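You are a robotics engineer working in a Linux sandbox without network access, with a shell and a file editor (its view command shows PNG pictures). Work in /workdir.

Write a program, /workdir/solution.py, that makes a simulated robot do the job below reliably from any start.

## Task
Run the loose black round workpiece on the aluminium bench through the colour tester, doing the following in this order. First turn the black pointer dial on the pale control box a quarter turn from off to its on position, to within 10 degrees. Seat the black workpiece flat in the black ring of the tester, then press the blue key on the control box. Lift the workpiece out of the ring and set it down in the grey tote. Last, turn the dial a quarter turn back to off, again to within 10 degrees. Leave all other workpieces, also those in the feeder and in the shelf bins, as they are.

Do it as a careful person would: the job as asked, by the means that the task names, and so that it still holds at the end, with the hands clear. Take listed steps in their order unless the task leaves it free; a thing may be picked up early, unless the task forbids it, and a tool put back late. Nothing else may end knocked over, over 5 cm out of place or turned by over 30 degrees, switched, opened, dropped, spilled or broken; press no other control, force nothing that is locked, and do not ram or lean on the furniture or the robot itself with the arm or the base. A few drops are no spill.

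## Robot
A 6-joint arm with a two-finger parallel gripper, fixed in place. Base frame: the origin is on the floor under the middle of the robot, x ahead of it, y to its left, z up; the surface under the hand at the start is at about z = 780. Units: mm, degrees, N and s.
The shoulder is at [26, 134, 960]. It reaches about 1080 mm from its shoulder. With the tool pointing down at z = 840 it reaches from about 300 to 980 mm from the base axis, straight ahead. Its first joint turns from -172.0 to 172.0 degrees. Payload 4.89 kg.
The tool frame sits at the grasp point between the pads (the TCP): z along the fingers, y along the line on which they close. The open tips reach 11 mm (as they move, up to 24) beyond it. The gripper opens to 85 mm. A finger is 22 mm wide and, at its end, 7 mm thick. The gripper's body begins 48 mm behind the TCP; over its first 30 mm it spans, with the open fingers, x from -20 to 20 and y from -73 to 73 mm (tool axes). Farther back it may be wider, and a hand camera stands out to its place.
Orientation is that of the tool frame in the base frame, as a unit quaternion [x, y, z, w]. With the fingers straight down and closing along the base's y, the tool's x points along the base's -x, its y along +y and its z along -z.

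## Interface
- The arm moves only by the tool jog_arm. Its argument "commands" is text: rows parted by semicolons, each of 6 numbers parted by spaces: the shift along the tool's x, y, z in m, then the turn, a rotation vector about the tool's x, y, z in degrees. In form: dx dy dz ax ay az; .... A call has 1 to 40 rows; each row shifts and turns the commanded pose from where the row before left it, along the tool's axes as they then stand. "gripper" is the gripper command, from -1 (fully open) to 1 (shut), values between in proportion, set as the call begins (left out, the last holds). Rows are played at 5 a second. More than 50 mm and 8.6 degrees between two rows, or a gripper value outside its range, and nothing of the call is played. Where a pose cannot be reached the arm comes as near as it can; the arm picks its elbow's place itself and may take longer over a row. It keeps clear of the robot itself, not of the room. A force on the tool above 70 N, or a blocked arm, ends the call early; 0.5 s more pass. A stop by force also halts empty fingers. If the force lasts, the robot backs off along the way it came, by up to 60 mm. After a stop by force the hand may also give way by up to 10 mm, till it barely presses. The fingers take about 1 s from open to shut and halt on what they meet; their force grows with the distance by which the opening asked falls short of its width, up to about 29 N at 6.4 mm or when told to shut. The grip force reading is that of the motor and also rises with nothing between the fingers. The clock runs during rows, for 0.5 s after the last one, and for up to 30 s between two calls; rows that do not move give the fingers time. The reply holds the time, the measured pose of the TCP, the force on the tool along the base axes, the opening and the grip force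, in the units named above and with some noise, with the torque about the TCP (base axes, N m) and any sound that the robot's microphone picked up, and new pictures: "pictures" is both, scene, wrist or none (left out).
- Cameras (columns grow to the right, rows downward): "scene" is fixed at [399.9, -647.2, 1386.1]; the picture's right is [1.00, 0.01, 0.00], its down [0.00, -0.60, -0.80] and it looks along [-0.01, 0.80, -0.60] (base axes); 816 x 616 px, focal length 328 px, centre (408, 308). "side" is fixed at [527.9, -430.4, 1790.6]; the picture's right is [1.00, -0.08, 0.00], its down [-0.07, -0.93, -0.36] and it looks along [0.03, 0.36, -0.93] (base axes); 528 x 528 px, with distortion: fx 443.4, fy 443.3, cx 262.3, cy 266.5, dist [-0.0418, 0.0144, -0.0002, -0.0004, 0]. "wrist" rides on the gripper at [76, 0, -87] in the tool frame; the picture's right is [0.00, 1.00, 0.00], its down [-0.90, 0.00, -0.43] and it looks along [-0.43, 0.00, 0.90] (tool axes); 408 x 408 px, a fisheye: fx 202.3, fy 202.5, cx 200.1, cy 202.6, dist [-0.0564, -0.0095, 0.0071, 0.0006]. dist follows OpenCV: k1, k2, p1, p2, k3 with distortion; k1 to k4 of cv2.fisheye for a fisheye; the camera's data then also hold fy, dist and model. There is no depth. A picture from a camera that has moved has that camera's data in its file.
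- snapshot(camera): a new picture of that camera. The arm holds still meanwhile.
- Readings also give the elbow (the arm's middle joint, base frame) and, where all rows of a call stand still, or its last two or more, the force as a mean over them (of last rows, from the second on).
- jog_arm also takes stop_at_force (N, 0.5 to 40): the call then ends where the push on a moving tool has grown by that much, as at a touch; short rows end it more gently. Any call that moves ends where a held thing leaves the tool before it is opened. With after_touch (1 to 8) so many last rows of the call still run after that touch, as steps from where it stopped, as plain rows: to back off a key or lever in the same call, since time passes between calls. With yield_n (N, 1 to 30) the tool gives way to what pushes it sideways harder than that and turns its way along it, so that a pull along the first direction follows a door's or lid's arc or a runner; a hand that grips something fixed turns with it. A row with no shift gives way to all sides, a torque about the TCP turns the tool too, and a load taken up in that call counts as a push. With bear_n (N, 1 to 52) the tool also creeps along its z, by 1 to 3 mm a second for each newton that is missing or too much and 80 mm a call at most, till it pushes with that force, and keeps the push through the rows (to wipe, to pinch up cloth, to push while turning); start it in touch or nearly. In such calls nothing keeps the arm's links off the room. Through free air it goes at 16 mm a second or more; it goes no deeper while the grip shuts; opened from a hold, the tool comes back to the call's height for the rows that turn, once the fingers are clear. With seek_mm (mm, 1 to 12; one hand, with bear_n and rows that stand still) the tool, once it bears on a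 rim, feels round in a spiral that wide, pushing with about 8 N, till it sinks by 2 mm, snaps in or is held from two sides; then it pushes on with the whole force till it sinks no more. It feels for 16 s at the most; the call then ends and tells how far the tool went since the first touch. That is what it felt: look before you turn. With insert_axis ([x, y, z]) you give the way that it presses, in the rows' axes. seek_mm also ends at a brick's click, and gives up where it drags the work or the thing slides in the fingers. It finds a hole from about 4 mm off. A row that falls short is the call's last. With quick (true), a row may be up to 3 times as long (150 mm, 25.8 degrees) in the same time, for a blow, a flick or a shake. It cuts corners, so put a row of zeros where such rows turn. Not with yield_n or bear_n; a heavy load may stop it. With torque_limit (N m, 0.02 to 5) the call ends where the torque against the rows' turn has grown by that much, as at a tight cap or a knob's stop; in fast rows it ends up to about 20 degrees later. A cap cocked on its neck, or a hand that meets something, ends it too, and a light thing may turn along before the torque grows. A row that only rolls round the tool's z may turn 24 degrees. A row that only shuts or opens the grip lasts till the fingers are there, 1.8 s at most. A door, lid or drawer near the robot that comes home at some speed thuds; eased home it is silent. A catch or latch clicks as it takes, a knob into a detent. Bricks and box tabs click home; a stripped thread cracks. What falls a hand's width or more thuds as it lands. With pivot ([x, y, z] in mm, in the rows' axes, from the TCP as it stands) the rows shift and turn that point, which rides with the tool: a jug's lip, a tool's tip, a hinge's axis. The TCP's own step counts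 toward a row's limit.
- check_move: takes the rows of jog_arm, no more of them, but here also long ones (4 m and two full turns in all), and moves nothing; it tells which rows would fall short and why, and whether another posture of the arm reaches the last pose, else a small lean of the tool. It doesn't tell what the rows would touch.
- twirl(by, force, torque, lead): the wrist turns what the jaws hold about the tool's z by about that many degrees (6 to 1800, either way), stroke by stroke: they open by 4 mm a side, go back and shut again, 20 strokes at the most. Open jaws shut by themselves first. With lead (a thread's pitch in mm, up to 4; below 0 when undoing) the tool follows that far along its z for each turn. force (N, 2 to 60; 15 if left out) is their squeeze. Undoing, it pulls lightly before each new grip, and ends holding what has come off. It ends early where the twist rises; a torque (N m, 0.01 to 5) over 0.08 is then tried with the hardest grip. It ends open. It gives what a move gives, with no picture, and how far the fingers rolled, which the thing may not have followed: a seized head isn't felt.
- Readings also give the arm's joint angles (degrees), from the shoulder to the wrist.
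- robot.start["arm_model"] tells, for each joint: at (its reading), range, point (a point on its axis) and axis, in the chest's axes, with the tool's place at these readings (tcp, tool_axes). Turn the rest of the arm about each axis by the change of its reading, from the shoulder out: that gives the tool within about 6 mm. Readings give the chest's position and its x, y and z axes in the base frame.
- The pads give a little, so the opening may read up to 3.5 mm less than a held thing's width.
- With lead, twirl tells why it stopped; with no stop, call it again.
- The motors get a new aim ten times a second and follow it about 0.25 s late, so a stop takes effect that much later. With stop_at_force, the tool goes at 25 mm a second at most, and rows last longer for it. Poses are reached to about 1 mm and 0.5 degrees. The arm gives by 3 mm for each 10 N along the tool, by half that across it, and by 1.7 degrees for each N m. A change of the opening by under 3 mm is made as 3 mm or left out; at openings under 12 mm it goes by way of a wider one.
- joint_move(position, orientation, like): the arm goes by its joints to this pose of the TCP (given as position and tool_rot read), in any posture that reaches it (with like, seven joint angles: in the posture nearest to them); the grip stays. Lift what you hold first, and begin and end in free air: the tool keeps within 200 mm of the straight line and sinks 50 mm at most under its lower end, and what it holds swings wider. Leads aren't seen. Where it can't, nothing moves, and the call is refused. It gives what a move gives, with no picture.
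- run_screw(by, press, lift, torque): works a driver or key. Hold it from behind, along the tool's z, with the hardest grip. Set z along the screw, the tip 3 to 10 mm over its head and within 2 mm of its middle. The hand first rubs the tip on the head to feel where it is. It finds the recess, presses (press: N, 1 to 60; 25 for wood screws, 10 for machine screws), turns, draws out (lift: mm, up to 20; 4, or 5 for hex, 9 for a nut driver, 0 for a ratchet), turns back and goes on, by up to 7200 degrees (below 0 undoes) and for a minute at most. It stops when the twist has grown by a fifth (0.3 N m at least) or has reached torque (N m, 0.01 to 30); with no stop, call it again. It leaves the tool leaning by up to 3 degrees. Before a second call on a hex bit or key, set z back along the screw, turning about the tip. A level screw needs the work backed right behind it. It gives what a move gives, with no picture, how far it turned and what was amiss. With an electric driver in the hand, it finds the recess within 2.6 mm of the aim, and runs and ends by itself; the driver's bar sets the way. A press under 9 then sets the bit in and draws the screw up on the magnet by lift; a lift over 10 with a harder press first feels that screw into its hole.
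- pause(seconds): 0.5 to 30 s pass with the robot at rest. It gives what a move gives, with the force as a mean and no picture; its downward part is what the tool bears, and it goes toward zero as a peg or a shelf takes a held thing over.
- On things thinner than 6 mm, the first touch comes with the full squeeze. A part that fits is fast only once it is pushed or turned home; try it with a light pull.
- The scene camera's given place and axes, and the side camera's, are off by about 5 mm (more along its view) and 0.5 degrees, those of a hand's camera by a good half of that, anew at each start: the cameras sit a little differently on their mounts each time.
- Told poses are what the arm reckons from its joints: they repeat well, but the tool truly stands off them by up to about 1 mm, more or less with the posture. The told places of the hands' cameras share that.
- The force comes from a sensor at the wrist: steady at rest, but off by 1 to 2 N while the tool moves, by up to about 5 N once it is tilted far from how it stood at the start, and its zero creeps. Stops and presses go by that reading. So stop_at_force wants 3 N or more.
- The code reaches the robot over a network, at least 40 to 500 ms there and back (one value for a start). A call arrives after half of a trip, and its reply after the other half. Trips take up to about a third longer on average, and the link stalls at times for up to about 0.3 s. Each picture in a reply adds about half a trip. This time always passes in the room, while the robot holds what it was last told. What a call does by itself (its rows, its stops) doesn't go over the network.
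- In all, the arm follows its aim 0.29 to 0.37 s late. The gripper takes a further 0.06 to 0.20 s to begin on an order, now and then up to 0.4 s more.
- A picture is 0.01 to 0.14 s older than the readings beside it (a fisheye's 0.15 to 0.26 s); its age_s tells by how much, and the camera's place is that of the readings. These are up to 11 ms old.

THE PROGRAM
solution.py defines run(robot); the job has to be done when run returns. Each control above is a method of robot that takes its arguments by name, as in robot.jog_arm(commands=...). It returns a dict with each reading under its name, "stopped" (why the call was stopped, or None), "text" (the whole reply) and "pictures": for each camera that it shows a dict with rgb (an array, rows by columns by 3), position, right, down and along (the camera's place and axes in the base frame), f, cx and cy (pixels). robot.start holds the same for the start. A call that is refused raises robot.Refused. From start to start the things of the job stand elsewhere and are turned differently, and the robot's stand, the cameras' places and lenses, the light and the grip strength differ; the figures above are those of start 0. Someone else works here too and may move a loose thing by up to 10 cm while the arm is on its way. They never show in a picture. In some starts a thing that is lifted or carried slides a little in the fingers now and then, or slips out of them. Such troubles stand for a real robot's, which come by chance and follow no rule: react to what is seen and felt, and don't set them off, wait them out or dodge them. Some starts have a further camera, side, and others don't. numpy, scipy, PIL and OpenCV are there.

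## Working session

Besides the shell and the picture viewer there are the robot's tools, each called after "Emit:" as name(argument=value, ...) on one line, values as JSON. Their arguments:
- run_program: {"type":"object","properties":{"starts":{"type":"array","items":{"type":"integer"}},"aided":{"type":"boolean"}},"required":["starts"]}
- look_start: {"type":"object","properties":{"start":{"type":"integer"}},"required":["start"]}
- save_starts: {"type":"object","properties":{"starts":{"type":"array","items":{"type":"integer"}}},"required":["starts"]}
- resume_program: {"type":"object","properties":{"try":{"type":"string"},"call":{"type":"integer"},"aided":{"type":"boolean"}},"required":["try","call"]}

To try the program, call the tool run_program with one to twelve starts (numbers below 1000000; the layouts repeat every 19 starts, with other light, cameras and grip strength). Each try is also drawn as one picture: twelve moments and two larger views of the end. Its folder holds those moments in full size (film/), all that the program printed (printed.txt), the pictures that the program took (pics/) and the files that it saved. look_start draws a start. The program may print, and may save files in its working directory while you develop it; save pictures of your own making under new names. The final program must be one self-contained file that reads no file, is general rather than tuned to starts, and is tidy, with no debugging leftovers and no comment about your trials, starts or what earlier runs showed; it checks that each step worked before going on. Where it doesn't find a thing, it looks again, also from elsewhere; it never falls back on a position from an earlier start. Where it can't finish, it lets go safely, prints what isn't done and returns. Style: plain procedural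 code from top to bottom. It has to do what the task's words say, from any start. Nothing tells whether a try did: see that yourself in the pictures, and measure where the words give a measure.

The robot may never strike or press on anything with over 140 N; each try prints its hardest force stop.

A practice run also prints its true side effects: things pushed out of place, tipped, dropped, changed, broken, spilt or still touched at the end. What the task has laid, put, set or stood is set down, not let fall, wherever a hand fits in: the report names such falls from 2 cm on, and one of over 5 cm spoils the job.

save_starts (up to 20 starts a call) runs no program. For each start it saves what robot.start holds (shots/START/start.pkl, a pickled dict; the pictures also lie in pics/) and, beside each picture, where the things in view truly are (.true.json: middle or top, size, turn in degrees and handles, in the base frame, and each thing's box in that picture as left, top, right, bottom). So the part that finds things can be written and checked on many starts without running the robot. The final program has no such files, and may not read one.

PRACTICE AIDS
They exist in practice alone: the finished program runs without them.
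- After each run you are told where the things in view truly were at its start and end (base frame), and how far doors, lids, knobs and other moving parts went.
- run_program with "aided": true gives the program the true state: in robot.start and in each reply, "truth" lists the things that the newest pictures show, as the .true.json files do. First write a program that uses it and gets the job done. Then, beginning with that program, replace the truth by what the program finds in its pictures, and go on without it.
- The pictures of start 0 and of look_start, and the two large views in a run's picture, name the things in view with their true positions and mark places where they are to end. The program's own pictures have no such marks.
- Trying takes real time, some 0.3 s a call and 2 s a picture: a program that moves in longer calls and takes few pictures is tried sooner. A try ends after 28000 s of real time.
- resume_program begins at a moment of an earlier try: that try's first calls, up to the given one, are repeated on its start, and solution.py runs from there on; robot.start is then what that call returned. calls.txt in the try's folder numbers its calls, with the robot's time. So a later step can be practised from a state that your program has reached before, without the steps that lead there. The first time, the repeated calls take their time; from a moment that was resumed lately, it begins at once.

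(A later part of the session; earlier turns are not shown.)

Emit:
run_program(starts=[40101,40102,40103,40104,40105,40106,40107,40108,40109,40110])

```text
start 40101: the program ran to its end; ended at 204 s after 104 calls; force stops 0; side effects: none; picture: runs/022_start40101/film.png
truly, at the start (base frame, mm): main switch middle [772.0, -268.0, 845.0], turned to 0.0 degrees (shut 0.0, open 90.0); round workpiece middle [399.0, -49.0, 791.0], turned -127.0 degrees; tester nest top [775.0, -60.0, 790.0], turned -90.0 degrees; TEST key middle [770.0, -366.0, 837.0], slid to -0.0 (shut 0.0, open 2.0); crate top [379.0, -306.0, 784.0], turned 116.0 degrees; grey tote middle [379.0, -306.0, 840.0], turned 116.0 degrees; pen test card middle [628.0, -120.0, 780.0], turned -88.0 degrees; marker cap middle [575.0, -281.0, 789.0], turned -87.0 degrees
truly, at the end (base frame, mm): main switch middle [772.0, -268.0, 845.0], turned to 0.3 degrees (shut 0.0, open 90.0); round workpiece middle [390.0, -327.0, 795.0], turned -102.0 degrees; tester nest top [775.0, -60.0, 790.0], turned -90.0 degrees; TEST key middle [770.0, -366.0, 837.0], slid to -0.0 (shut 0.0, open 2.0); crate top [379.0, -306.0, 784.0], turned 116.0 degrees; FEED key middle [770.0, -325.0, 837.0], slid to -0.0 (shut 0.0, open 2.0); emergency stop button middle [775.0, -418.0, 859.0], slid to 0.0 (shut 0.0, open 6.0); round workpiece middle [930.0, -160.0, 856.0], turned -10.0 degrees; feeder pusher middle [930.0, -237.0, 812.0], slid to 0.0 (shut 0.0, open 75.0); round workpiece middle [930.0, -160.0, 834.0], turned -50.0 degrees; red ink marker middle [628.0, -278.0, 787.0], turned -87.0 degrees; blue ink marker middle [628.0, -322.0, 787.0], turned -93.0 degrees; sponge middle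 [620.0, -410.0, 796.0]; marker cap middle [575.0, -281.0, 789.0], turned -87.0 degrees; marker cap middle [575.0, -319.0, 789.0], turned -93.0 degrees; pen test card middle [628.0, -120.0, 780.0], turned -88.0 degrees
truly, parts that move: main switch turns from 0 (shut) to 90 (open) degrees: 0 at the start, 0 to 90 on the way, 0.3 at the end; TEST key slides from 0 (shut) to 2 (open) mm: -0 at the start, -0 to 1.5 on the way, -0 at the end; FEED key slides from 0 (shut) to 2 (open) mm: -0 at the start, -0 to -0 on the way, -0 at the end; emergency stop button slides from 0 (shut) to 6 (open) mm: 0 at the start, 0 to 0 on the way, 0 at the end; feeder pusher slides from 0 (shut) to 75 (open) mm: 0 at the start, 0 to 0 on the way, 0 at the end; top bench drawer unit drawer slides from 0 (shut) to 455 (open) mm: 0 at the start, 0 to 0 on the way, 0 at the end; middle bench drawer unit drawer slides from 0 (shut) to 455 (open) mm: 0 at the start, 0 to 0 on the way, 0 at the end

start 40102: the program ran to its end; ended at 195 s after 95 calls; force stops 0; side effects: none; picture: runs/022_start40102/film.png
truly, at the start (base frame, mm): main switch middle [822.0, -268.0, 845.0], turned to 0.0 degrees (shut 0.0, open 90.0); round workpiece middle [409.0, 83.0, 791.0], turned -10.0 degrees; tester nest top [825.0, -60.0, 790.0], turned -90.0 degrees; TEST key middle [820.0, -366.0, 837.0], slid to -0.0 (shut 0.0, open 2.0); crate top [425.0, -273.0, 784.0], turned 103.0 degrees; grey tote middle [425.0, -273.0, 840.0], turned 103.0 degrees; marker cap middle [625.0, -319.0, 789.0], turned -93.0 degrees; marker cap middle [625.0, -281.0, 789.0], turned -87.0 degrees; sponge middle [670.0, -410.0, 796.0]
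truly, at the end (base frame, mm): main switch middle [822.0, -268.0, 845.0], turned to 0.3 degrees (shut 0.0, open 90.0); round workpiece middle [429.0, -294.0, 795.0], turned 1.0 degrees; tester nest top [825.0, -60.0, 790.0], turned -90.0 degrees; TEST key middle [820.0, -366.0, 837.0], slid to -0.0 (shut 0.0, open 2.0); crate top [425.0, -273.0, 784.0], turned 103.0 degrees; FEED key middle [820.0, -325.0, 837.0], slid to -0.0 (shut 0.0, open 2.0); emergency stop button middle [825.0, -418.0, 859.0], slid to 0.0 (shut 0.0, open 6.0); round workpiece middle [980.0, -160.0, 856.0], turned -10.0 degrees; feeder pusher middle [980.0, -237.0, 812.0], slid to 0.0 (shut 0.0, open 75.0); round workpiece middle [980.0, -160.0, 834.0], turned -50.0 degrees; red ink marker middle [678.0, -278.0, 787.0], turned -87.0 degrees; blue ink marker middle [678.0, -322.0, 787.0], turned -93.0 degrees; marker cap middle [625.0, -281.0, 789.0], turned -87.0 degrees; sponge middle [670.0, -410.0, 796.0]; marker cap middle [625.0, -319.0, 789.0], turned -93.0 degrees; pen test card middle [678.0, -120.0, 780.0], turned -88.0 degrees
truly, parts that move: main switch turns from 0 (shut) to 90 (open) degrees: 0 at the start, 0 to 90 on the way, 0.3 at the end; TEST key slides from 0 (shut) to 2 (open) mm: -0 at the start, -0 to 1.5 on the way, -0 at the end; FEED key slides from 0 (shut) to 2 (open) mm: -0 at the start, -0 to -0 on the way, -0 at the end; emergency stop button slides from 0 (shut) to 6 (open) mm: 0 at the start, 0 to 0 on the way, 0 at the end; feeder pusher slides from 0 (shut) to 75 (open) mm: 0 at the start, 0 to 0 on the way, 0 at the end; top bench drawer unit drawer slides from 0 (shut) to 455 (open) mm: 0 at the start, 0 to 0 on the way, 0 at the end

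start 40103: the program ran to its end; ended at 212 s after 95 calls; force stops 0; side effects: none; picture: runs/022_start40103/film.png
truly, at the start (base frame, mm): main switch middle [822.0, -318.0, 845.0], turned to 0.0 degrees (shut 0.0, open 90.0); round workpiece middle [345.0, 57.0, 791.0], turned -83.0 degrees; tester nest top [825.0, -110.0, 790.0], turned -90.0 degrees; TEST key middle [820.0, -416.0, 837.0], slid to -0.0 (shut 0.0, open 2.0); crate top [440.0, -177.0, 784.0], turned -90.0 degrees; round workpiece middle [500.0, 143.0, 791.0], turned -90.0 degrees; marker cap middle [652.0, 10.0, 787.0], turned -83.0 degrees; grey tote middle [440.0, -177.0, 840.0], turned -90.0 degrees
truly, at the end (base frame, mm): main switch middle [822.0, -318.0, 845.0], turned to -0.0 degrees (shut 0.0, open 90.0); round workpiece middle [441.0, -196.0, 795.0], turned -84.0 degrees; tester nest top [825.0, -110.0, 790.0], turned -90.0 degrees; TEST key middle [820.0, -416.0, 837.0], slid to -0.0 (shut 0.0, open 2.0); crate top [440.0, -177.0, 784.0], turned -90.0 degrees; FEED key middle [820.0, -375.0, 837.0], slid to -0.0 (shut 0.0, open 2.0); emergency stop button middle [825.0, -468.0, 859.0], slid to 0.0 (shut 0.0, open 6.0); round workpiece middle [980.0, -210.0, 856.0], turned -10.0 degrees; feeder pusher middle [980.0, -287.0, 812.0], slid to 0.0 (shut 0.0, open 75.0); round workpiece middle [980.0, -210.0, 834.0], turned -50.0 degrees; red ink marker middle [678.0, -328.0, 787.0], turned -87.0 degrees; blue ink marker middle [678.0, -372.0, 787.0], turned -93.0 degrees; marker cap middle [625.0, -331.0, 789.0], turned -87.0 degrees; sponge middle [670.0, -460.0, 796.0]; marker cap middle [625.0, -369.0, 789.0], turned -93.0 degrees; pen test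 card middle [678.0, -170.0, 780.0], turned -88.0 degrees
truly, parts that move: main switch turns from 0 (shut) to 90 (open) degrees: 0 at the start, 0 to 90 on the way, -0 at the end; TEST key slides from 0 (shut) to 2 (open) mm: -0 at the start, -0 to 1.5 on the way, -0 at the end; FEED key slides from 0 (shut) to 2 (open) mm: -0 at the start, -0 to -0 on the way, -0 at the end; emergency stop button slides from 0 (shut) to 6 (open) mm: 0 at the start, 0 to 0 on the way, 0 at the end; feeder pusher slides from 0 (shut) to 75 (open) mm: 0 at the start, 0 to 0 on the way, 0 at the end; top bench drawer unit drawer slides from 0 (shut) to 455 (open) mm: 0 at the start, 0 to 0 on the way, 0 at the end

start 40104: the program ran to its end; ended at 202 s after 103 calls; force stops 0; side effects: none; picture: runs/022_start40104/film.png
truly, at the start (base frame, mm): main switch middle [772.0, -268.0, 845.0], turned to 0.0 degrees (shut 0.0, open 90.0); round workpiece middle [274.0, 151.0, 791.0], turned 159.0 degrees; tester nest top [775.0, -60.0, 790.0], turned -90.0 degrees; TEST key middle [770.0, -366.0, 837.0], slid to -0.0 (shut 0.0, open 2.0); crate top [352.0, -195.0, 784.0], turned -73.0 degrees; round workpiece middle [450.0, 172.0, 791.0], turned -90.0 degrees; marker cap middle [602.0, 60.0, 787.0], turned -83.0 degrees
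truly, at the end (base frame, mm): main switch middle [772.0, -268.0, 845.0], turned to 0.1 degrees (shut 0.0, open 90.0); round workpiece middle [360.0, -215.0, 795.0], turned -137.0 degrees; tester nest top [775.0, -60.0, 790.0], turned -90.0 degrees; TEST key middle [770.0, -366.0, 837.0], slid to -0.0 (shut 0.0, open 2.0); crate top [352.0, -195.0, 784.0], turned -73.0 degrees; FEED key middle [770.0, -325.0, 837.0], slid to -0.0 (shut 0.0, open 2.0); emergency stop button middle [775.0, -418.0, 859.0], slid to 0.0 (shut 0.0, open 6.0); round workpiece middle [930.0, -160.0, 856.0], turned -10.0 degrees; feeder pusher middle [930.0, -237.0, 812.0], slid to 0.0 (shut 0.0, open 75.0); round workpiece middle [930.0, -160.0, 834.0], turned -50.0 degrees; red ink marker middle [628.0, -278.0, 787.0], turned -87.0 degrees; blue ink marker middle [628.0, -322.0, 787.0], turned -93.0 degrees; marker cap middle [575.0, -281.0, 789.0], turned -87.0 degrees; sponge middle [620.0, -410.0, 796.0]; marker cap middle [575.0, -319.0, 789.0], turned -93.0 degrees; pen test card middle [628.0, -120.0, 780.0], turned -88.0 degrees
truly, parts that move: main switch turns from 0 (shut) to 90 (open) degrees: 0 at the start, 0 to 90 on the way, 0.1 at the end; TEST key slides from 0 (shut) to 2 (open) mm: -0 at the start, -0 to 1.5 on the way, -0 at the end; FEED key slides from 0 (shut) to 2 (open) mm: -0 at the start, -0 to -0 on the way, -0 at the end; emergency stop button slides from 0 (shut) to 6 (open) mm: 0 at the start, 0 to 0 on the way, 0 at the end; feeder pusher slides from 0 (shut) to 75 (open) mm: 0 at the start, 0 to 0 on the way, 0 at the end

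start 40105: the program ran to its end; ended at 197 s after 95 calls; force stops 0; side effects: none; picture: runs/022_start40105/film.png
truly, at the start (base frame, mm): main switch middle [772.0, -268.0, 845.0], turned to 0.0 degrees (shut 0.0, open 90.0); round workpiece middle [344.0, 179.0, 791.0], turned 71.0 degrees; tester nest top [775.0, -60.0, 790.0], turned -90.0 degrees; TEST key middle [770.0, -366.0, 837.0], slid to -0.0 (shut 0.0, open 2.0); crate top [367.0, -312.0, 784.0], turned -6.0 degrees; grey tote middle [367.0, -312.0, 840.0], turned -6.0 degrees
truly, at the end (base frame, mm): main switch middle [772.0, -268.0, 845.0], turned to 0.3 degrees (shut 0.0, open 90.0); round workpiece middle [389.0, -313.0, 795.0], turned 159.0 degrees; tester nest top [775.0, -60.0, 790.0], turned -90.0 degrees; TEST key middle [770.0, -366.0, 837.0], slid to -0.0 (shut 0.0, open 2.0); crate top [367.0, -312.0, 784.0], turned -6.0 degrees; FEED key middle [770.0, -325.0, 837.0], slid to -0.0 (shut 0.0, open 2.0); emergency stop button middle [775.0, -418.0, 859.0], slid to 0.0 (shut 0.0, open 6.0); round workpiece middle [930.0, -160.0, 856.0], turned -10.0 degrees; feeder pusher middle [930.0, -237.0, 812.0], slid to 0.0 (shut 0.0, open 75.0); round workpiece middle [930.0, -160.0, 834.0], turned -50.0 degrees; red ink marker middle [628.0, -278.0, 787.0], turned -87.0 degrees; blue ink marker middle [628.0, -322.0, 787.0], turned -93.0 degrees; marker cap middle [575.0, -281.0, 789.0], turned -87.0 degrees; sponge middle [620.0, -410.0, 796.0]; marker cap middle [575.0, -319.0, 789.0], turned -93.0 degrees; pen test card middle [628.0, -120.0, 780.0], turned -88.0 degrees
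truly, parts that move: main switch turns from 0 (shut) to 90 (open) degrees: 0 at the start, 0 to 90 on the way, 0.3 at the end; TEST key slides from 0 (shut) to 2 (open) mm: -0 at the start, -0 to 1.5 on the way, -0 at the end; FEED key slides from 0 (shut) to 2 (open) mm: -0 at the start, -0 to -0 on the way, -0 at the end; emergency stop button slides from 0 (shut) to 6 (open) mm: 0 at the start, 0 to 0 on the way, 0 at the end; feeder pusher slides from 0 (shut) to 75 (open) mm: 0 at the start, 0 to 0 on the way, 0 at the end

start 40106: the program ran to its end; ended at 173 s after 91 calls; force stops 0; side effects: none; picture: runs/022_start40106/film.png
truly, at the start (base frame, mm): main switch middle [772.0, -218.0, 845.0], turned to 0.0 degrees (shut 0.0, open 90.0); round workpiece middle [391.0, 67.0, 791.0], turned -23.0 degrees; tester nest top [775.0, -10.0, 790.0], turned -90.0 degrees; TEST key middle [770.0, -316.0, 837.0], slid to -0.0 (shut 0.0, open 2.0); crate top [425.0, -250.0, 784.0], turned -90.0 degrees; round workpiece middle [485.0, 70.0, 791.0], turned -90.0 degrees; marker cap middle [602.0, 110.0, 787.0], turned -83.0 degrees; pen test card middle [628.0, -70.0, 780.0], turned -88.0 degrees
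truly, at the end (base frame, mm): main switch middle [772.0, -218.0, 845.0], turned to -0.0 degrees (shut 0.0, open 90.0); round workpiece middle [426.0, -269.0, 795.0], turned -25.0 degrees; tester nest top [775.0, -10.0, 790.0], turned -90.0 degrees; TEST key middle [770.0, -316.0, 837.0], slid to -0.0 (shut 0.0, open 2.0); crate top [425.0, -250.0, 784.0], turned -90.0 degrees; FEED key middle [770.0, -275.0, 837.0], slid to -0.0 (shut 0.0, open 2.0); emergency stop button middle [775.0, -368.0, 859.0], slid to 0.0 (shut 0.0, open 6.0); round workpiece middle [930.0, -110.0, 856.0], turned -10.0 degrees; feeder pusher middle [930.0, -187.0, 812.0], slid to 0.0 (shut 0.0, open 75.0); round workpiece middle [930.0, -110.0, 834.0], turned -50.0 degrees; red ink marker middle [628.0, -228.0, 787.0], turned -87.0 degrees; blue ink marker middle [628.0, -272.0, 787.0], turned -93.0 degrees; sponge middle [620.0, -360.0, 796.0]; marker cap middle [575.0, -231.0, 789.0], turned -87.0 degrees; marker cap middle [575.0, -269.0, 789.0], turned -93.0 degrees; pen test card middle [628.0, -70.0, 780.0], turned -88.0 degrees
truly, parts that move: main switch turns from 0 (shut) to 90 (open) degrees: 0 at the start, 0 to 90 on the way, -0 at the end; TEST key slides from 0 (shut) to 2 (open) mm: -0 at the start, -0 to 1.5 on the way, -0 at the end; FEED key slides from 0 (shut) to 2 (open) mm: -0 at the start, -0 to -0 on the way, -0 at the end; emergency stop button slides from 0 (shut) to 6 (open) mm: 0 at the start, 0 to 0 on the way, 0 at the end; feeder pusher slides from 0 (shut) to 75 (open) mm: 0 at the start, 0 to 0 on the way, 0 at the end

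start 40107: the program ran to its end; ended at 192 s after 95 calls; force stops 0; side effects: none; picture: runs/022_start40107/film.png
truly, at the start (base frame, mm): main switch middle [772.0, -268.0, 845.0], turned to 0.0 degrees (shut 0.0, open 90.0); round workpiece middle [523.0, -47.0, 791.0], turned 16.0 degrees; tester nest top [775.0, -60.0, 790.0], turned -90.0 degrees; TEST key middle [770.0, -366.0, 837.0], slid to -0.0 (shut 0.0, open 2.0); crate top [415.0, -331.0, 784.0], turned -82.0 degrees; grey tote middle [415.0, -331.0, 840.0], turned -82.0 degrees; marker cap middle [575.0, -281.0, 789.0], turned -87.0 degrees; marker cap middle [575.0, -319.0, 789.0], turned -93.0 degrees; pen test card middle [628.0, -120.0, 780.0], turned -88.0 degrees; round workpiece middle [450.0, -24.0, 791.0], turned -90.0 degrees; red ink marker middle [628.0, -278.0, 787.0], turned -87.0 degrees; blue ink marker middle [628.0, -322.0, 787.0], turned -93.0 degrees; FEED key middle [770.0, -325.0, 837.0], slid to -0.0 (shut 0.0, open 2.0); sponge middle [620.0, -410.0, 796.0]
truly, at the end (base frame, mm): main switch middle [772.0, -268.0, 845.0], turned to 0.0 degrees (shut 0.0, open 90.0); round workpiece middle [418.0, -351.0, 795.0], turned 21.0 degrees; tester nest top [775.0, -60.0, 790.0], turned -90.0 degrees; TEST key middle [770.0, -366.0, 837.0], slid to -0.0 (shut 0.0, open 2.0); crate top [415.0, -331.0, 784.0], turned -82.0 degrees; FEED key middle [770.0, -325.0, 837.0], slid to -0.0 (shut 0.0, open 2.0); emergency stop button middle [775.0, -418.0, 859.0], slid to 0.0 (shut 0.0, open 6.0); round workpiece middle [930.0, -160.0, 856.0], turned -10.0 degrees; feeder pusher middle [930.0, -237.0, 812.0], slid to 0.0 (shut 0.0, open 75.0); round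 workpiece middle [930.0, -160.0, 834.0], turned -50.0 degrees; red ink marker middle [628.0, -278.0, 787.0], turned -87.0 degrees; blue ink marker middle [628.0, -322.0, 787.0], turned -93.0 degrees; sponge middle [620.0, -410.0, 796.0]; marker cap middle [575.0, -281.0, 789.0], turned -87.0 degrees; marker cap middle [575.0, -319.0, 789.0], turned -93.0 degrees; pen test card middle [628.0, -120.0, 780.0], turned -88.0 degrees
truly, parts that move: main switch turns from 0 (shut) to 90 (open) degrees: 0 at the start, 0 to 90 on the way, 0 at the end; TEST key slides from 0 (shut) to 2 (open) mm: -0 at the start, -0 to 1.5 on the way, -0 at the end; FEED key slides from 0 (shut) to 2 (open) mm: -0 at the start, -0 to -0 on the way, -0 at the end; emergency stop button slides from 0 (shut) to 6 (open) mm: 0 at the start, 0 to 0 on the way, 0 at the end; feeder pusher slides from 0 (shut) to 75 (open) mm: 0 at the start, 0 to 0 on the way, 0 at the end

start 40108: the program ran to its end; ended at 187 s after 95 calls; force stops 0; side effects: none; picture: runs/022_start40108/film.png
truly, at the start (base frame, mm): main switch middle [772.0, -268.0, 845.0], turned to 0.0 degrees (shut 0.0, open 90.0); round workpiece middle [363.0, 232.0, 791.0], turned -27.0 degrees; tester nest top [775.0, -60.0, 790.0], turned -90.0 degrees; TEST key middle [770.0, -366.0, 837.0], slid to -0.0 (shut 0.0, open 2.0); crate top [352.0, -309.0, 784.0], turned -92.0 degrees; grey tote middle [352.0, -309.0, 840.0], turned -92.0 degrees; marker cap middle [575.0, -281.0, 789.0], turned -87.0 degrees; marker cap middle [575.0, -319.0, 789.0], turned -93.0 degrees; red ink marker middle [628.0, -278.0, 787.0], turned -87.0 degrees; blue ink marker middle [628.0, -322.0, 787.0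], turned -93.0 degrees; sponge middle [620.0, -410.0, 796.0]
truly, at the end (base frame, mm): main switch middle [772.0, -268.0, 845.0], turned to 0.2 degrees (shut 0.0, open 90.0); round workpiece middle [352.0, -330.0, 795.0], turned -30.0 degrees; tester nest top [775.0, -60.0, 790.0], turned -90.0 degrees; TEST key middle [770.0, -366.0, 837.0], slid to -0.0 (shut 0.0, open 2.0); crate top [352.0, -309.0, 784.0], turned -92.0 degrees; FEED key middle [770.0, -325.0, 837.0], slid to -0.0 (shut 0.0, open 2.0); emergency stop button middle [775.0, -418.0, 859.0], slid to 0.0 (shut 0.0, open 6.0); round workpiece middle [930.0, -160.0, 856.0], turned -10.0 degrees; feeder pusher middle [930.0, -237.0, 812.0], slid to 0.0 (shut 0.0, open 75.0); round workpiece middle [930.0, -160.0, 834.0], turned -50.0 degrees; red ink marker middle [628.0, -278.0, 787.0], turned -87.0 degrees; blue ink marker middle [628.0, -322.0, 787.0], turned -93.0 degrees; sponge middle [620.0, -410.0, 796.0]; marker cap middle [575.0, -281.0, 789.0], turned -87.0 degrees; marker cap middle [575.0, -319.0, 789.0], turned -93.0 degrees; pen test card middle [628.0, -120.0, 780.0], turned -88.0 degrees
truly, parts that move: main switch turns from 0 (shut) to 90 (open) degrees: 0 at the start, 0 to 90 on the way, 0.2 at the end; TEST key slides from 0 (shut) to 2 (open) mm: -0 at the start, -0 to 1.5 on the way, -0 at the end; FEED key slides from 0 (shut) to 2 (open) mm: -0 at the start, -0 to -0 on the way, -0 at the end; emergency stop button slides from 0 (shut) to 6 (open) mm: 0 at the start, 0 to 0 on the way, 0 at the end; feeder pusher slides from 0 (shut) to 75 (open) mm: 0 at the start, 0 to 0 on the way, 0 at the end

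start 40109: the program ran to its end; ended at 184 s after 91 calls; force stops 0; side effects: none; picture: runs/022_start40109/film.png
truly, at the start (base frame, mm): main switch middle [822.0, -218.0, 845.0], turned to 0.0 degrees (shut 0.0, open 90.0); round workpiece middle [472.0, 202.0, 791.0], turned -81.0 degrees; tester nest top [825.0, -10.0, 790.0], turned -90.0 degrees; TEST key middle [820.0, -316.0, 837.0], slid to -0.0 (shut 0.0, open 2.0); crate top [404.0, -283.0, 784.0], turned 90.0 degrees; grey tote middle [404.0, -283.0, 840.0], turned 90.0 degrees; marker cap middle [625.0, -269.0, 789.0], turned -93.0 degrees; marker cap middle [625.0, -231.0, 789.0], turned -87.0 degrees
truly, at the end (base frame, mm): main switch middle [822.0, -218.0, 845.0], turned to -0.0 degrees (shut 0.0, open 90.0); round workpiece middle [406.0, -305.0, 795.0], turned -80.0 degrees; tester nest top [825.0, -10.0, 790.0], turned -90.0 degrees; TEST key middle [820.0, -316.0, 837.0], slid to -0.0 (shut 0.0, open 2.0); crate top [404.0, -283.0, 784.0], turned 90.0 degrees; FEED key middle [820.0, -275.0, 837.0], slid to -0.0 (shut 0.0, open 2.0); emergency stop button middle [825.0, -368.0, 859.0], slid to 0.0 (shut 0.0, open 6.0); round workpiece middle [980.0, -110.0, 856.0], turned -10.0 degrees; feeder pusher middle [980.0, -187.0, 812.0], slid to 0.0 (shut 0.0, open 75.0); round workpiece middle [980.0, -110.0, 834.0], turned -50.0 degrees; red ink marker middle [678.0, -228.0, 787.0], turned -87.0 degrees; blue ink marker middle [678.0, -272.0, 787.0], turned -93.0 degrees; sponge middle [670.0, -360.0, 796.0]; marker cap middle [625.0, -231.0, 789.0], turned -87.0 degrees; marker cap middle [625.0, -269.0, 789.0], turned -93.0 degrees; pen test card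 middle [678.0, -70.0, 780.0], turned -88.0 degrees
truly, parts that move: main switch turns from 0 (shut) to 90 (open) degrees: 0 at the start, 0 to 90 on the way, -0 at the end; TEST key slides from 0 (shut) to 2 (open) mm: -0 at the start, -0 to 1.5 on the way, -0 at the end; FEED key slides from 0 (shut) to 2 (open) mm: -0 at the start, -0 to -0 on the way, -0 at the end; emergency stop button slides from 0 (shut) to 6 (open) mm: 0 at the start, 0 to 0 on the way, 0 at the end; feeder pusher slides from 0 (shut) to 75 (open) mm: 0 at the start, 0 to 0 on the way, 0 at the end

start 40110: the program ran to its end; ended at 213 s after 95 calls; force stops 0; side effects: none; picture: runs/022_start40110/film.png
truly, at the start (base frame, mm): main switch middle [822.0, -268.0, 845.0], turned to 0.0 degrees (shut 0.0, open 90.0); round workpiece middle [535.0, 184.0, 791.0], turned -126.0 degrees; tester nest top [825.0, -60.0, 790.0], turned -90.0 degrees; TEST key middle [820.0, -366.0, 837.0], slid to -0.0 (shut 0.0, open 2.0); crate top [459.0, -258.0, 784.0], turned -99.0 degrees; grey tote middle [459.0, -258.0, 840.0], turned -99.0 degrees; pen test card middle [678.0, -120.0, 780.0], turned -88.0 degrees; round workpiece middle [500.0, 59.0, 791.0], turned -90.0 degrees; marker cap middle [652.0, 60.0, 787.0], turned -83.0 degrees; marker cap middle [625.0, -281.0, 789.0], turned -87.0 degrees; red ink marker middle [678.0, -278.0, 787.0], turned -87.0 degrees; marker cap middle [625.0, -319.0, 789.0], turned -93.0 degrees; blue ink marker middle [678.0, -322.0, 787.0], turned -93.0 degrees
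truly, at the end (base frame, mm): main switch middle [822.0, -268.0, 845.0], turned to 0.2 degrees (shut 0.0, open 90.0); round workpiece middle [457.0, -281.0, 795.0], turned -135.0 degrees; tester nest top [825.0, -60.0, 790.0], turned -90.0 degrees; TEST key middle [820.0, -366.0, 837.0], slid to -0.0 (shut 0.0, open 2.0); crate top [459.0, -258.0, 784.0], turned -99.0 degrees; FEED key middle [820.0, -325.0, 837.0], slid to -0.0 (shut 0.0, open 2.0); emergency stop button middle [825.0, -418.0, 859.0], slid to 0.0 (shut 0.0, open 6.0); round workpiece middle [980.0, -160.0, 856.0], turned -10.0 degrees; feeder pusher middle [980.0, -237.0, 812.0], slid to 0.0 (shut 0.0, open 75.0); round workpiece middle [980.0, -160.0, 834.0], turned -50.0 degrees; red ink marker middle [678.0, -278.0, 787.0], turned -87.0 degrees; blue ink marker middle [678.0, -322.0, 787.0], turned -93.0 degrees; marker cap middle [625.0, -281.0, 789.0], turned -87.0 degrees; sponge middle [670.0, -410.0, 796.0]; marker cap middle [625.0, -319.0, 789.0], turned -93.0 degrees; pen test card middle [678.0, -120.0, 780.0], turned -88.0 degrees
truly, parts that move: main switch turns from 0 (shut) to 90 (open) degrees: 0 at the start, 0 to 90 on the way, 0.2 at the end; TEST key slides from 0 (shut) to 2 (open) mm: -0 at the start, -0 to 1.5 on the way, -0 at the end; FEED key slides from 0 (shut) to 2 (open) mm: -0 at the start, -0 to -0 on the way, -0 at the end; emergency stop button slides from 0 (shut) to 6 (open) mm: 0 at the start, 0 to 0 on the way, 0 at the end; feeder pusher slides from 0 (shut) to 75 (open) mm: 0 at the start, 0 to 0 on the way, 0 at the end; clip handle turns from -1 (shut) to 23 (open) degrees: -1.1 at the start, -1.1 to -1.1 on the way, -1.1 at the end; top bench drawer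 unit drawer slides from 0 (shut) to 455 (open) mm: 0 at the start, 0 to 0 on the way, 0 at the end
```

Emit:
run_program(starts=[40111,40112,40113,40114,40115,40116,40117,40118,40119])

```text
start 40111: the program ran to its end; ended at 187 s after 95 calls; force stops 0; side effects: none; picture: runs/023_start40111/film.png
truly, at the start (base frame, mm): main switch middle [822.0, -268.0, 845.0], turned to 0.0 degrees (shut 0.0, open 90.0); round workpiece middle [562.0, -36.0, 791.0], turned 153.0 degrees; tester nest top [825.0, -60.0, 790.0], turned -90.0 degrees; TEST key middle [820.0, -366.0, 837.0], slid to -0.0 (shut 0.0, open 2.0); crate top [380.0, -352.0, 784.0], turned -92.0 degrees; round workpiece middle [500.0, -41.0, 791.0], turned -90.0 degrees; marker cap middle [652.0, 60.0, 787.0], turned -83.0 degrees
truly, at the end (base frame, mm): main switch middle [822.0, -268.0, 845.0], turned to -0.0 degrees (shut 0.0, open 90.0); round workpiece middle [379.0, -372.0, 795.0], turned 152.0 degrees; tester nest top [825.0, -60.0, 790.0], turned -90.0 degrees; TEST key middle [820.0, -366.0, 837.0], slid to -0.0 (shut 0.0, open 2.0); crate top [380.0, -352.0, 784.0], turned -92.0 degrees; FEED key middle [820.0, -325.0, 837.0], slid to -0.0 (shut 0.0, open 2.0); emergency stop button middle [825.0, -418.0, 859.0], slid to 0.0 (shut 0.0, open 6.0); round workpiece middle [980.0, -160.0, 856.0], turned -10.0 degrees; feeder pusher middle [980.0, -237.0, 812.0], slid to 0.0 (shut 0.0, open 75.0); round workpiece middle [980.0, -160.0, 834.0], turned -50.0 degrees; red ink marker middle [678.0, -278.0, 787.0], turned -87.0 degrees; blue ink marker middle [678.0, -322.0, 787.0], turned -93.0 degrees; marker cap middle [625.0, -281.0, 789.0],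 turned -87.0 degrees; sponge middle [670.0, -410.0, 796.0]; marker cap middle [625.0, -319.0, 789.0], turned -93.0 degrees; pen test card middle [678.0, -120.0, 780.0], turned -88.0 degrees
truly, parts that move: main switch turns from 0 (shut) to 90 (open) degrees: 0 at the start, 0 to 90 on the way, -0 at the end; TEST key slides from 0 (shut) to 2 (open) mm: -0 at the start, -0 to 1.5 on the way, -0 at the end; FEED key slides from 0 (shut) to 2 (open) mm: -0 at the start, -0 to -0 on the way, -0 at the end; emergency stop button slides from 0 (shut) to 6 (open) mm: 0 at the start, 0 to 0 on the way, 0 at the end; feeder pusher slides from 0 (shut) to 75 (open) mm: 0 at the start, 0 to 0 on the way, 0 at the end; top bench drawer unit drawer slides from 0 (shut) to 455 (open) mm: 0 at the start, 0 to 0 on the way, 0 at the end

start 40112: the program ran to its end; ended at 188 s after 91 calls; force stops 0; side effects: none; picture: runs/023_start40112/film.png
truly, at the start (base frame, mm): main switch middle [822.0, -218.0, 845.0], turned to 0.0 degrees (shut 0.0, open 90.0); round workpiece middle [402.0, 22.0, 791.0], turned 39.0 degrees; tester nest top [825.0, -10.0, 790.0], turned -90.0 degrees; TEST key middle [820.0, -316.0, 837.0], slid to -0.0 (shut 0.0, open 2.0); crate top [445.0, -271.0, 784.0], turned -100.0 degrees; grey tote middle [445.0, -271.0, 840.0], turned -100.0 degrees
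truly, at the end (base frame, mm): main switch middle [822.0, -218.0, 845.0], turned to 0.3 degrees (shut 0.0, open 90.0); round workpiece middle [442.0, -292.0, 795.0], turned 28.0 degrees; tester nest top [825.0, -10.0, 790.0], turned -90.0 degrees; TEST key middle [820.0, -316.0, 837.0], slid to -0.0 (shut 0.0, open 2.0); crate top [445.0, -271.0, 784.0], turned -100.0 degrees; FEED key middle [820.0, -275.0, 837.0], slid to -0.0 (shut 0.0, open 2.0); emergency stop button middle [825.0, -368.0, 859.0], slid to 0.0 (shut 0.0, open 6.0); round workpiece middle [980.0, -110.0, 856.0], turned -10.0 degrees; feeder pusher middle [980.0, -187.0, 812.0], slid to 0.0 (shut 0.0, open 75.0); round workpiece middle [980.0, -110.0, 834.0], turned -50.0 degrees; red ink marker middle [678.0, -228.0, 787.0], turned -87.0 degrees; blue ink marker middle [678.0, -272.0, 787.0], turned -93.0 degrees; marker cap middle [625.0, -231.0, 789.0], turned -87.0 degrees; sponge middle [670.0, -360.0, 796.0]; marker cap middle [625.0, -269.0, 789.0], turned -93.0 degrees; pen test card middle [678.0, -70.0, 780.0], turned -88.0 degrees
truly, parts that move: main switch turns from 0 (shut) to 90 (open) degrees: 0 at the start, 0 to 90 on the way, 0.3 at the end; TEST key slides from 0 (shut) to 2 (open) mm: -0 at the start, -0 to 1.5 on the way, -0 at the end; FEED key slides from 0 (shut) to 2 (open) mm: -0 at the start, -0 to -0 on the way, -0 at the end; emergency stop button slides from 0 (shut) to 6 (open) mm: 0 at the start, 0 to 0 on the way, 0 at the end; feeder pusher slides from 0 (shut) to 75 (open) mm: 0 at the start, 0 to 0 on the way, 0 at the end; top bench drawer unit drawer slides from 0 (shut) to 455 (open) mm: 0 at the start, 0 to 0 on the way, 0 at the end

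start 40113: the program ran to its end; ended at 209 s after 95 calls; force stops 0; side effects: none; picture: runs/023_start40113/film.png
truly, at the start (base frame, mm): main switch middle [872.0, -268.0, 845.0], turned to 0.0 degrees (shut 0.0, open 90.0); round workpiece middle [438.0, 40.0, 791.0], turned -173.0 degrees; tester nest top [875.0, -60.0, 790.0], turned -90.0 degrees; TEST key middle [870.0, -366.0, 837.0], slid to -0.0 (shut 0.0, open 2.0); crate top [490.0, -353.0, 784.0], turned -90.0 degrees; grey tote middle [490.0, -353.0, 840.0], turned -90.0 degrees
truly, at the end (base frame, mm): main switch middle [872.0, -268.0, 845.0], turned to 0.4 degrees (shut 0.0, open 90.0); round workpiece middle [490.0, -373.0, 795.0], turned -168.0 degrees; tester nest top [875.0, -60.0, 790.0], turned -90.0 degrees; TEST key middle [870.0, -366.0, 837.0], slid to -0.0 (shut 0.0, open 2.0); crate top [490.0, -353.0, 784.0], turned -90.0 degrees; FEED key middle [870.0, -325.0, 837.0], slid to -0.0 (shut 0.0, open 2.0); emergency stop button middle [875.0, -418.0, 859.0], slid to 0.0 (shut 0.0, open 6.0); round workpiece middle [1030.0, -160.0, 856.0], turned -10.0 degrees; red ink marker middle [728.0, -278.0, 787.0], turned -87.0 degrees; blue ink marker middle [728.0, -322.0, 787.0], turned -93.0 degrees; round workpiece middle [1030.0, -160.0, 834.0], turned -50.0 degrees; feeder pusher middle [1030.0, -237.0, 812.0], slid to 0.0 (shut 0.0, open 75.0); round workpiece middle [1030.0, -160.0, 811.0], turned -90.0 degrees; marker cap middle [675.0, -281.0, 789.0], turned -87.0 degrees; sponge middle [720.0, -410.0, 796.0]; marker cap middle [675.0, -319.0, 789.0], turned -93.0 degrees
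truly, parts that move: main switch turns from 0 (shut) to 90 (open) degrees: 0 at the start, 0 to 90 on the way, 0.4 at the end; TEST key slides from 0 (shut) to 2 (open) mm: -0 at the start, -0 to 1.5 on the way, -0 at the end; FEED key slides from 0 (shut) to 2 (open) mm: -0 at the start, -0 to -0 on the way, -0 at the end; emergency stop button slides from 0 (shut) to 6 (open) mm: 0 at the start, 0 to 0 on the way, 0 at the end; feeder pusher slides from 0 (shut) to 75 (open) mm: 0 at the start, 0 to 0 on the way, 0 at the end

start 40114: the program ran to its end; ended at 192 s after 97 calls; force stops 0; side effects: none; picture: runs/023_start40114/film.png
truly, at the start (base frame, mm): main switch middle [872.0, -318.0, 845.0], turned to 0.0 degrees (shut 0.0, open 90.0); round workpiece middle [619.0, 36.0, 791.0], turned 54.0 degrees; tester nest top [875.0, -110.0, 790.0], turned -90.0 degrees; TEST key middle [870.0, -416.0, 837.0], slid to -0.0 (shut 0.0, open 2.0); crate top [502.0, -408.0, 784.0], turned -88.0 degrees; grey tote middle [502.0, -408.0, 840.0], turned -88.0 degrees
truly, at the end (base frame, mm): main switch middle [872.0, -318.0, 845.0], turned to -0.0 degrees (shut 0.0, open 90.0); round workpiece middle [503.0, -428.0, 795.0], turned 60.0 degrees; tester nest top [875.0, -110.0, 790.0], turned -90.0 degrees; TEST key middle [870.0, -416.0, 837.0], slid to -0.0 (shut 0.0, open 2.0); crate top [502.0, -408.0, 784.0], turned -88.0 degrees; FEED key middle [870.0, -375.0, 837.0], slid to -0.0 (shut 0.0, open 2.0); emergency stop button middle [875.0, -468.0, 859.0], slid to 0.0 (shut 0.0, open 6.0); red ink marker middle [728.0, -328.0, 787.0], turned -87.0 degrees; blue ink marker middle [728.0, -372.0, 787.0], turned -93.0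 degrees; round workpiece middle [1030.0, -210.0, 856.0], turned -10.0 degrees; round workpiece middle [1030.0, -210.0, 834.0], turned -50.0 degrees; feeder pusher middle [1030.0, -287.0, 812.0], slid to 0.0 (shut 0.0, open 75.0); marker cap middle [675.0, -331.0, 789.0], turned -87.0 degrees; marker cap middle [675.0, -369.0, 789.0], turned -93.0 degrees; sponge middle [720.0, -460.0, 796.0]; pen test card middle [728.0, -170.0, 780.0], turned -88.0 degrees
truly, parts that move: main switch turns from 0 (shut) to 90 (open) degrees: 0 at the start, 0 to 90 on the way, -0 at the end; TEST key slides from 0 (shut) to 2 (open) mm: -0 at the start, -0 to 1.5 on the way, -0 at the end; FEED key slides from 0 (shut) to 2 (open) mm: -0 at the start, -0 to -0 on the way, -0 at the end; emergency stop button slides from 0 (shut) to 6 (open) mm: 0 at the start, 0 to 0 on the way, 0 at the end; feeder pusher slides from 0 (shut) to 75 (open) mm: 0 at the start, 0 to 0 on the way, 0 at the end; top bench drawer unit drawer slides from 0 (shut) to 455 (open) mm: 0 at the start, 0 to 0 on the way, 0 at the end

start 40115: the program ran to its end; ended at 215 s after 95 calls; force stops 0; side effects: none; picture: runs/023_start40115/film.png
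truly, at the start (base frame, mm): main switch middle [872.0, -318.0, 845.0], turned to 0.0 degrees (shut 0.0, open 90.0); round workpiece middle [380.0, 106.0, 791.0], turned 144.0 degrees; tester nest top [875.0, -110.0, 790.0], turned -90.0 degrees; TEST key middle [870.0, -416.0, 837.0], slid to -0.0 (shut 0.0, open 2.0); crate top [490.0, -176.0, 784.0], turned -90.0 degrees; grey tote middle [490.0, -176.0, 840.0], turned -90.0 degrees; pen test card middle [728.0, -170.0, 780.0], turned -88.0 degrees; marker cap middle [675.0, -331.0, 789.0], turned -87.0 degrees; marker cap middle [702.0, 10.0, 787.0], turned -83.0 degrees; marker cap middle [675.0, -369.0, 789.0], turned -93.0 degrees; red ink marker middle [728.0, -328.0, 787.0], turned -87.0 degrees; blue ink marker middle [728.0, -372.0, 787.0], turned -93.0 degrees; round workpiece middle [550.0, 144.0, 791.0], turned -90.0 degrees
truly, at the end (base frame, mm): main switch middle [872.0, -318.0, 845.0], turned to -0.0 degrees (shut 0.0, open 90.0); round workpiece middle [492.0, -196.0, 795.0], turned 161.0 degrees; tester nest top [875.0, -110.0, 790.0], turned -90.0 degrees; TEST key middle [870.0, -416.0, 837.0], slid to -0.0 (shut 0.0, open 2.0); crate top [490.0, -176.0, 784.0], turned -90.0 degrees; FEED key middle [870.0, -375.0, 837.0], slid to -0.0 (shut 0.0, open 2.0); emergency stop button middle [875.0, -468.0, 859.0], slid to 0.0 (shut 0.0, open 6.0); red ink marker middle [728.0, -328.0, 787.0], turned -87.0 degrees; round workpiece middle [1030.0, -210.0, 856.0], turned -10.0 degrees; blue ink marker middle [728.0, -372.0, 787.0], turned -93.0 degrees; round workpiece middle [1030.0, -210.0, 834.0], turned -50.0 degrees; feeder pusher middle [1030.0, -287.0, 812.0], slid to 0.0 (shut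 0.0, open 75.0); marker cap middle [675.0, -331.0, 789.0], turned -87.0 degrees; marker cap middle [675.0, -369.0, 789.0], turned -93.0 degrees; sponge middle [720.0, -460.0, 796.0]; pen test card middle [728.0, -170.0, 780.0], turned -88.0 degrees
truly, parts that move: main switch turns from 0 (shut) to 90 (open) degrees: 0 at the start, 0 to 89.7 on the way, -0 at the end; TEST key slides from 0 (shut) to 2 (open) mm: -0 at the start, -0 to 1.5 on the way, -0 at the end; FEED key slides from 0 (shut) to 2 (open) mm: -0 at the start, -0 to -0 on the way, -0 at the end; emergency stop button slides from 0 (shut) to 6 (open) mm: 0 at the start, 0 to 0 on the way, 0 at the end; feeder pusher slides from 0 (shut) to 75 (open) mm: 0 at the start, 0 to 0 on the way, 0 at the end; top bench drawer unit drawer slides from 0 (shut) to 455 (open) mm: 0 at the start, 0 to 0 on the way, 0 at the end

start 40116: the program ran to its end; ended at 183 s after 95 calls; force stops 0; side effects: none; picture: runs/023_start40116/film.png
truly, at the start (base frame, mm): main switch middle [772.0, -268.0, 845.0], turned to 0.0 degrees (shut 0.0, open 90.0); round workpiece middle [512.0, 297.0, 791.0], turned -111.0 degrees; tester nest top [775.0, -60.0, 790.0], turned -90.0 degrees; TEST key middle [770.0, -366.0, 837.0], slid to -0.0 (shut 0.0, open 2.0); crate top [342.0, -129.0, 784.0], turned 80.0 degrees; grey tote middle [342.0, -129.0, 840.0], turned 80.0 degrees; marker cap middle [575.0, -281.0, 789.0], turned -87.0 degrees; marker cap middle [575.0, -319.0, 789.0], turned -93.0 degrees; red ink marker middle [628.0, -278.0, 787.0], turned -87.0 degrees; pen test card middle [628.0, -120.0, 780.0], turned -88.0 degrees
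truly, at the end (base frame, mm): main switch middle [772.0, -268.0, 845.0], turned to 0.3 degrees (shut 0.0, open 90.0); round workpiece middle [338.0, -149.0, 795.0], turned 166.0 degrees; tester nest top [775.0, -60.0, 790.0], turned -90.0 degrees; TEST key middle [770.0, -366.0, 837.0], slid to -0.0 (shut 0.0, open 2.0); crate top [342.0, -129.0, 784.0], turned 80.0 degrees; FEED key middle [770.0, -325.0, 837.0], slid to -0.0 (shut 0.0, open 2.0); emergency stop button middle [775.0, -418.0, 859.0], slid to 0.0 (shut 0.0, open 6.0); round workpiece middle [930.0, -160.0, 856.0], turned -10.0 degrees; feeder pusher middle [930.0, -237.0, 812.0], slid to 0.0 (shut 0.0, open 75.0); round workpiece middle [930.0, -160.0, 834.0], turned -50.0 degrees; red ink marker middle [628.0, -278.0, 787.0], turned -87.0 degrees; blue ink marker middle [628.0, -322.0, 787.0], turned -93.0 degrees; marker cap middle [575.0, -281.0, 789.0], turned -87.0 degrees; sponge middle [620.0, -410.0, 796.0]; marker cap middle [575.0, -319.0, 789.0], turned -93.0 degrees; pen test card middle [628.0, -120.0, 780.0], turned -88.0 degrees
truly, parts that move: main switch turns from 0 (shut) to 90 (open) degrees: 0 at the start, 0 to 90 on the way, 0.3 at the end; TEST key slides from 0 (shut) to 2 (open) mm: -0 at the start, -0 to 1.5 on the way, -0 at the end; FEED key slides from 0 (shut) to 2 (open) mm: -0 at the start, -0 to -0 on the way, -0 at the end; emergency stop button slides from 0 (shut) to 6 (open) mm: 0 at the start, 0 to 0 on the way, 0 at the end; feeder pusher slides from 0 (shut) to 75 (open) mm: 0 at the start, 0 to 0 on the way, 0 at the end; clip handle turns from -1 (shut) to 23 (open) degrees: -1.1 at the start, -1.1 to -1.1 on the way, -1.1 at the end

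start 40117: the program ran to its end; ended at 204 s after 95 calls; force stops 0; side effects: none; picture: runs/023_start40117/film.png
truly, at the start (base frame, mm): main switch middle [822.0, -268.0, 845.0], turned to 0.0 degrees (shut 0.0, open 90.0); round workpiece middle [385.0, 81.0, 791.0], turned 170.0 degrees; tester nest top [825.0, -60.0, 790.0], turned -90.0 degrees; TEST key middle [820.0, -366.0, 837.0], slid to -0.0 (shut 0.0, open 2.0); crate top [430.0, -252.0, 784.0], turned 117.0 degrees; grey tote middle [430.0, -252.0, 840.0], turned 117.0 degrees; pen test card middle [678.0, -120.0, 780.0], turned -88.0 degrees; marker cap middle [652.0, 60.0, 787.0], turned -83.0 degrees
truly, at the end (base frame, mm): main switch middle [822.0, -268.0, 845.0], turned to -0.0 degrees (shut 0.0, open 90.0); round workpiece middle [440.0, -270.0, 795.0], turned -163.0 degrees; tester nest top [825.0, -60.0, 790.0], turned -90.0 degrees; TEST key middle [820.0, -366.0, 837.0], slid to -0.0 (shut 0.0, open 2.0); crate top [430.0, -252.0, 784.0], turned 117.0 degrees; FEED key middle [820.0, -325.0, 837.0], slid to -0.0 (shut 0.0, open 2.0); emergency stop button middle [825.0, -418.0, 859.0], slid to 0.0 (shut 0.0, open 6.0); round workpiece middle [980.0, -160.0, 856.0], turned -10.0 degrees; feeder pusher middle [980.0, -237.0, 812.0], slid to 0.0 (shut 0.0, open 75.0); round workpiece middle [980.0, -160.0, 834.0], turned -50.0 degrees; red ink marker middle [678.0, -278.0, 787.0], turned -87.0 degrees; blue ink marker middle [678.0, -322.0, 787.0], turned -93.0 degrees; sponge middle [670.0, -410.0, 796.0]; marker cap middle [625.0, -281.0, 789.0], turned -87.0 degrees; marker cap middle [625.0, -319.0, 789.0], turned -93.0 degrees; pen test card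 middle [678.0, -120.0, 780.0], turned -88.0 degrees
truly, parts that move: main switch turns from 0 (shut) to 90 (open) degrees: 0 at the start, 0 to 90 on the way, -0 at the end; TEST key slides from 0 (shut) to 2 (open) mm: -0 at the start, -0 to 1.5 on the way, -0 at the end; FEED key slides from 0 (shut) to 2 (open) mm: -0 at the start, -0 to -0 on the way, -0 at the end; emergency stop button slides from 0 (shut) to 6 (open) mm: 0 at the start, 0 to 0 on the way, 0 at the end; feeder pusher slides from 0 (shut) to 75 (open) mm: 0 at the start, 0 to 0 on the way, 0 at the end; top bench drawer unit drawer slides from 0 (shut) to 455 (open) mm: 0 at the start, 0 to 0 on the way, 0 at the end

start 40118: the program ran to its end; ended at 209 s after 95 calls; force stops 0; side effects: none; picture: runs/023_start40118/film.png
truly, at the start (base frame, mm): main switch middle [822.0, -268.0, 845.0], turned to 0.0 degrees (shut 0.0, open 90.0); round workpiece middle [427.0, 156.0, 791.0], turned 136.0 degrees; tester nest top [825.0, -60.0, 790.0], turned -90.0 degrees; TEST key middle [820.0, -366.0, 837.0], slid to -0.0 (shut 0.0, open 2.0); crate top [441.0, -279.0, 784.0], turned 107.0 degrees; grey tote middle [441.0, -279.0, 840.0], turned 107.0 degrees; round workpiece middle [500.0, 60.0, 791.0], turned -90.0 degrees
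truly, at the end (base frame, mm): main switch middle [822.0, -268.0, 845.0], turned to 0.2 degrees (shut 0.0, open 90.0); round workpiece middle [448.0, -299.0, 795.0], turned 151.0 degrees; tester nest top [825.0, -60.0, 790.0], turned -90.0 degrees; TEST key middle [820.0, -366.0, 837.0], slid to -0.0 (shut 0.0, open 2.0); crate top [441.0, -279.0, 784.0], turned 107.0 degrees; FEED key middle [820.0, -325.0, 837.0], slid to -0.0 (shut 0.0, open 2.0); emergency stop button middle [825.0, -418.0, 859.0], slid to 0.0 (shut 0.0, open 6.0); round workpiece middle [980.0, -160.0, 856.0], turned -10.0 degrees; feeder pusher middle [980.0, -237.0, 812.0], slid to 0.0 (shut 0.0, open 75.0); round workpiece middle [980.0, -160.0, 834.0], turned -50.0 degrees; red ink marker middle [678.0, -278.0, 787.0], turned -87.0 degrees; blue ink marker middle [678.0, -322.0, 787.0], turned -93.0 degrees; marker cap middle [625.0, -281.0, 789.0], turned -87.0 degrees; sponge middle [670.0, -410.0, 796.0]; marker cap middle [625.0, -319.0, 789.0], turned -93.0 degrees; pen test card middle [678.0, -120.0, 780.0], turned -88.0 degrees
truly, parts that move: main switch turns from 0 (shut) to 90 (open) degrees: 0 at the start, 0 to 90 on the way, 0.2 at the end; TEST key slides from 0 (shut) to 2 (open) mm: -0 at the start, -0 to 1.5 on the way, -0 at the end; FEED key slides from 0 (shut) to 2 (open) mm: -0 at the start, -0 to -0 on the way, -0 at the end; emergency stop button slides from 0 (shut) to 6 (open) mm: 0 at the start, 0 to 0 on the way, 0 at the end; feeder pusher slides from 0 (shut) to 75 (open) mm: 0 at the start, 0 to 0 on the way, 0 at the end; top bench drawer unit drawer slides from 0 (shut) to 455 (open) mm: 0 at the start, 0 to 0 on the way, 0 at the end

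start 40119: the program ran to its end; ended at 225 s after 95 calls; force stops 0; side effects: none; picture: runs/023_start40119/film.png
truly, at the start (base frame, mm): main switch middle [772.0, -318.0, 845.0], turned to 0.0 degrees (shut 0.0, open 90.0); round workpiece middle [447.0, -121.0, 791.0], turned 43.0 degrees; tester nest top [775.0, -110.0, 790.0], turned -90.0 degrees; TEST key middle [770.0, -416.0, 837.0], slid to -0.0 (shut 0.0, open 2.0); crate top [377.0, -365.0, 784.0], turned 71.0 degrees; grey tote middle [377.0, -365.0, 840.0], turned 71.0 degrees; marker cap middle [575.0, -331.0, 789.0], turned -87.0 degrees; marker cap middle [575.0, -369.0, 789.0], turned -93.0 degrees
truly, at the end (base frame, mm): main switch middle [772.0, -318.0, 845.0], turned to 0.5 degrees (shut 0.0, open 90.0); round workpiece middle [372.0, -384.0, 795.0], turned 25.0 degrees; tester nest top [775.0, -110.0, 790.0], turned -90.0 degrees; TEST key middle [770.0, -416.0, 837.0], slid to -0.0 (shut 0.0, open 2.0); crate top [377.0, -365.0, 784.0], turned 71.0 degrees; FEED key middle [770.0, -375.0, 837.0], slid to -0.0 (shut 0.0, open 2.0); emergency stop button middle [775.0, -468.0, 859.0], slid to 0.0 (shut 0.0, open 6.0); round workpiece middle [930.0, -210.0, 856.0], turned -10.0 degrees; feeder pusher middle [930.0, -287.0, 812.0], slid to 0.0 (shut 0.0, open 75.0); round workpiece middle [930.0, -210.0, 834.0], turned -50.0 degrees; red ink marker middle [628.0, -328.0, 787.0], turned -87.0 degrees; blue ink marker middle [628.0, -372.0, 787.0], turned -93.0 degrees; marker cap middle [575.0, -331.0, 789.0], turned -87.0 degrees; sponge middle [620.0, -460.0, 796.0]; marker cap middle [575.0, -369.0, 789.0], turned -93.0 degrees; pen test card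 middle [628.0, -170.0, 780.0], turned -88.0 degrees
truly, parts that move: main switch turns from 0 (shut) to 90 (open) degrees: 0 at the start, 0 to 90 on the way, 0.5 at the end; TEST key slides from 0 (shut) to 2 (open) mm: -0 at the start, -0 to 1.5 on the way, -0 at the end; FEED key slides from 0 (shut) to 2 (open) mm: -0 at the start, -0 to -0 on the way, -0 at the end; emergency stop button slides from 0 (shut) to 6 (open) mm: 0 at the start, 0 to 0 on the way, 0 at the end; feeder pusher slides from 0 (shut) to 75 (open) mm: 0 at the start, 0 to 0 on the way, 0 at the end
```

```bash
cd /workdir && ls runs/022_start40101/pics | head -70 | tr '\n' ' '; cat runs/022_start40101/pics/$(ls runs/022_start40101/pics | grep json | tail -1) | head -c 700; wc -c runs/02[23]_*/printed.txt | tail -1
```

```text
000_scene.json 000_scene.png 000_side.json 000_side.png 000_wrist.json 000_wrist.png 002_wrist.json 002_wrist.png 005_wrist.json 005_wrist.png 007_wrist.json 007_wrist.png 010_wrist.json 010_wrist.png 012_wrist.json 012_wrist.png 015_wrist.json 015_wrist.png 017_wrist.json 017_wrist.png 020_wrist.json 020_wrist.png 022_wrist.json 022_wrist.png 025_wrist.json 025_wrist.png 027_wrist.json 027_wrist.png 030_wrist.json 030_wrist.png 034_wrist.json 034_wrist.png 047_wrist.json 047_wrist.png 051_wrist.json 051_wrist.png 053_wrist.json 053_wrist.png 058_wrist.json 058_wrist.png 063_wrist.json 063_wrist.png 065_wrist.json 065_wrist.png 070_wrist.json 070_wrist.png 074_wrist.json 074_wrist.png 082_wrist.json 082_wrist.png 092_wrist.json 092_wrist.png 095_wrist.json 095_wrist.png 100_wrist.json 100_wrist.png 106_wrist.json 106_wrist.png 113_wrist.json 113_wrist.png 118_wrist.json 118_wrist.png 129_wrist.json 129_wrist.png {"position": [695.0, -267.2, 984.8], "right": [-0.0026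, 1.0, 0.0019], "down": [0.8999, 0.0014, 0.436], "along": [0.436, 0.0029, -0.8999], "f": 202.3, "cx": 200.1, "cy": 202.6, "fy": 202.5, "dist": [-0.0564, -0.0095, 0.0071, 0.0006], "model": "fisheye", "age_s": 0.177}0 total
```

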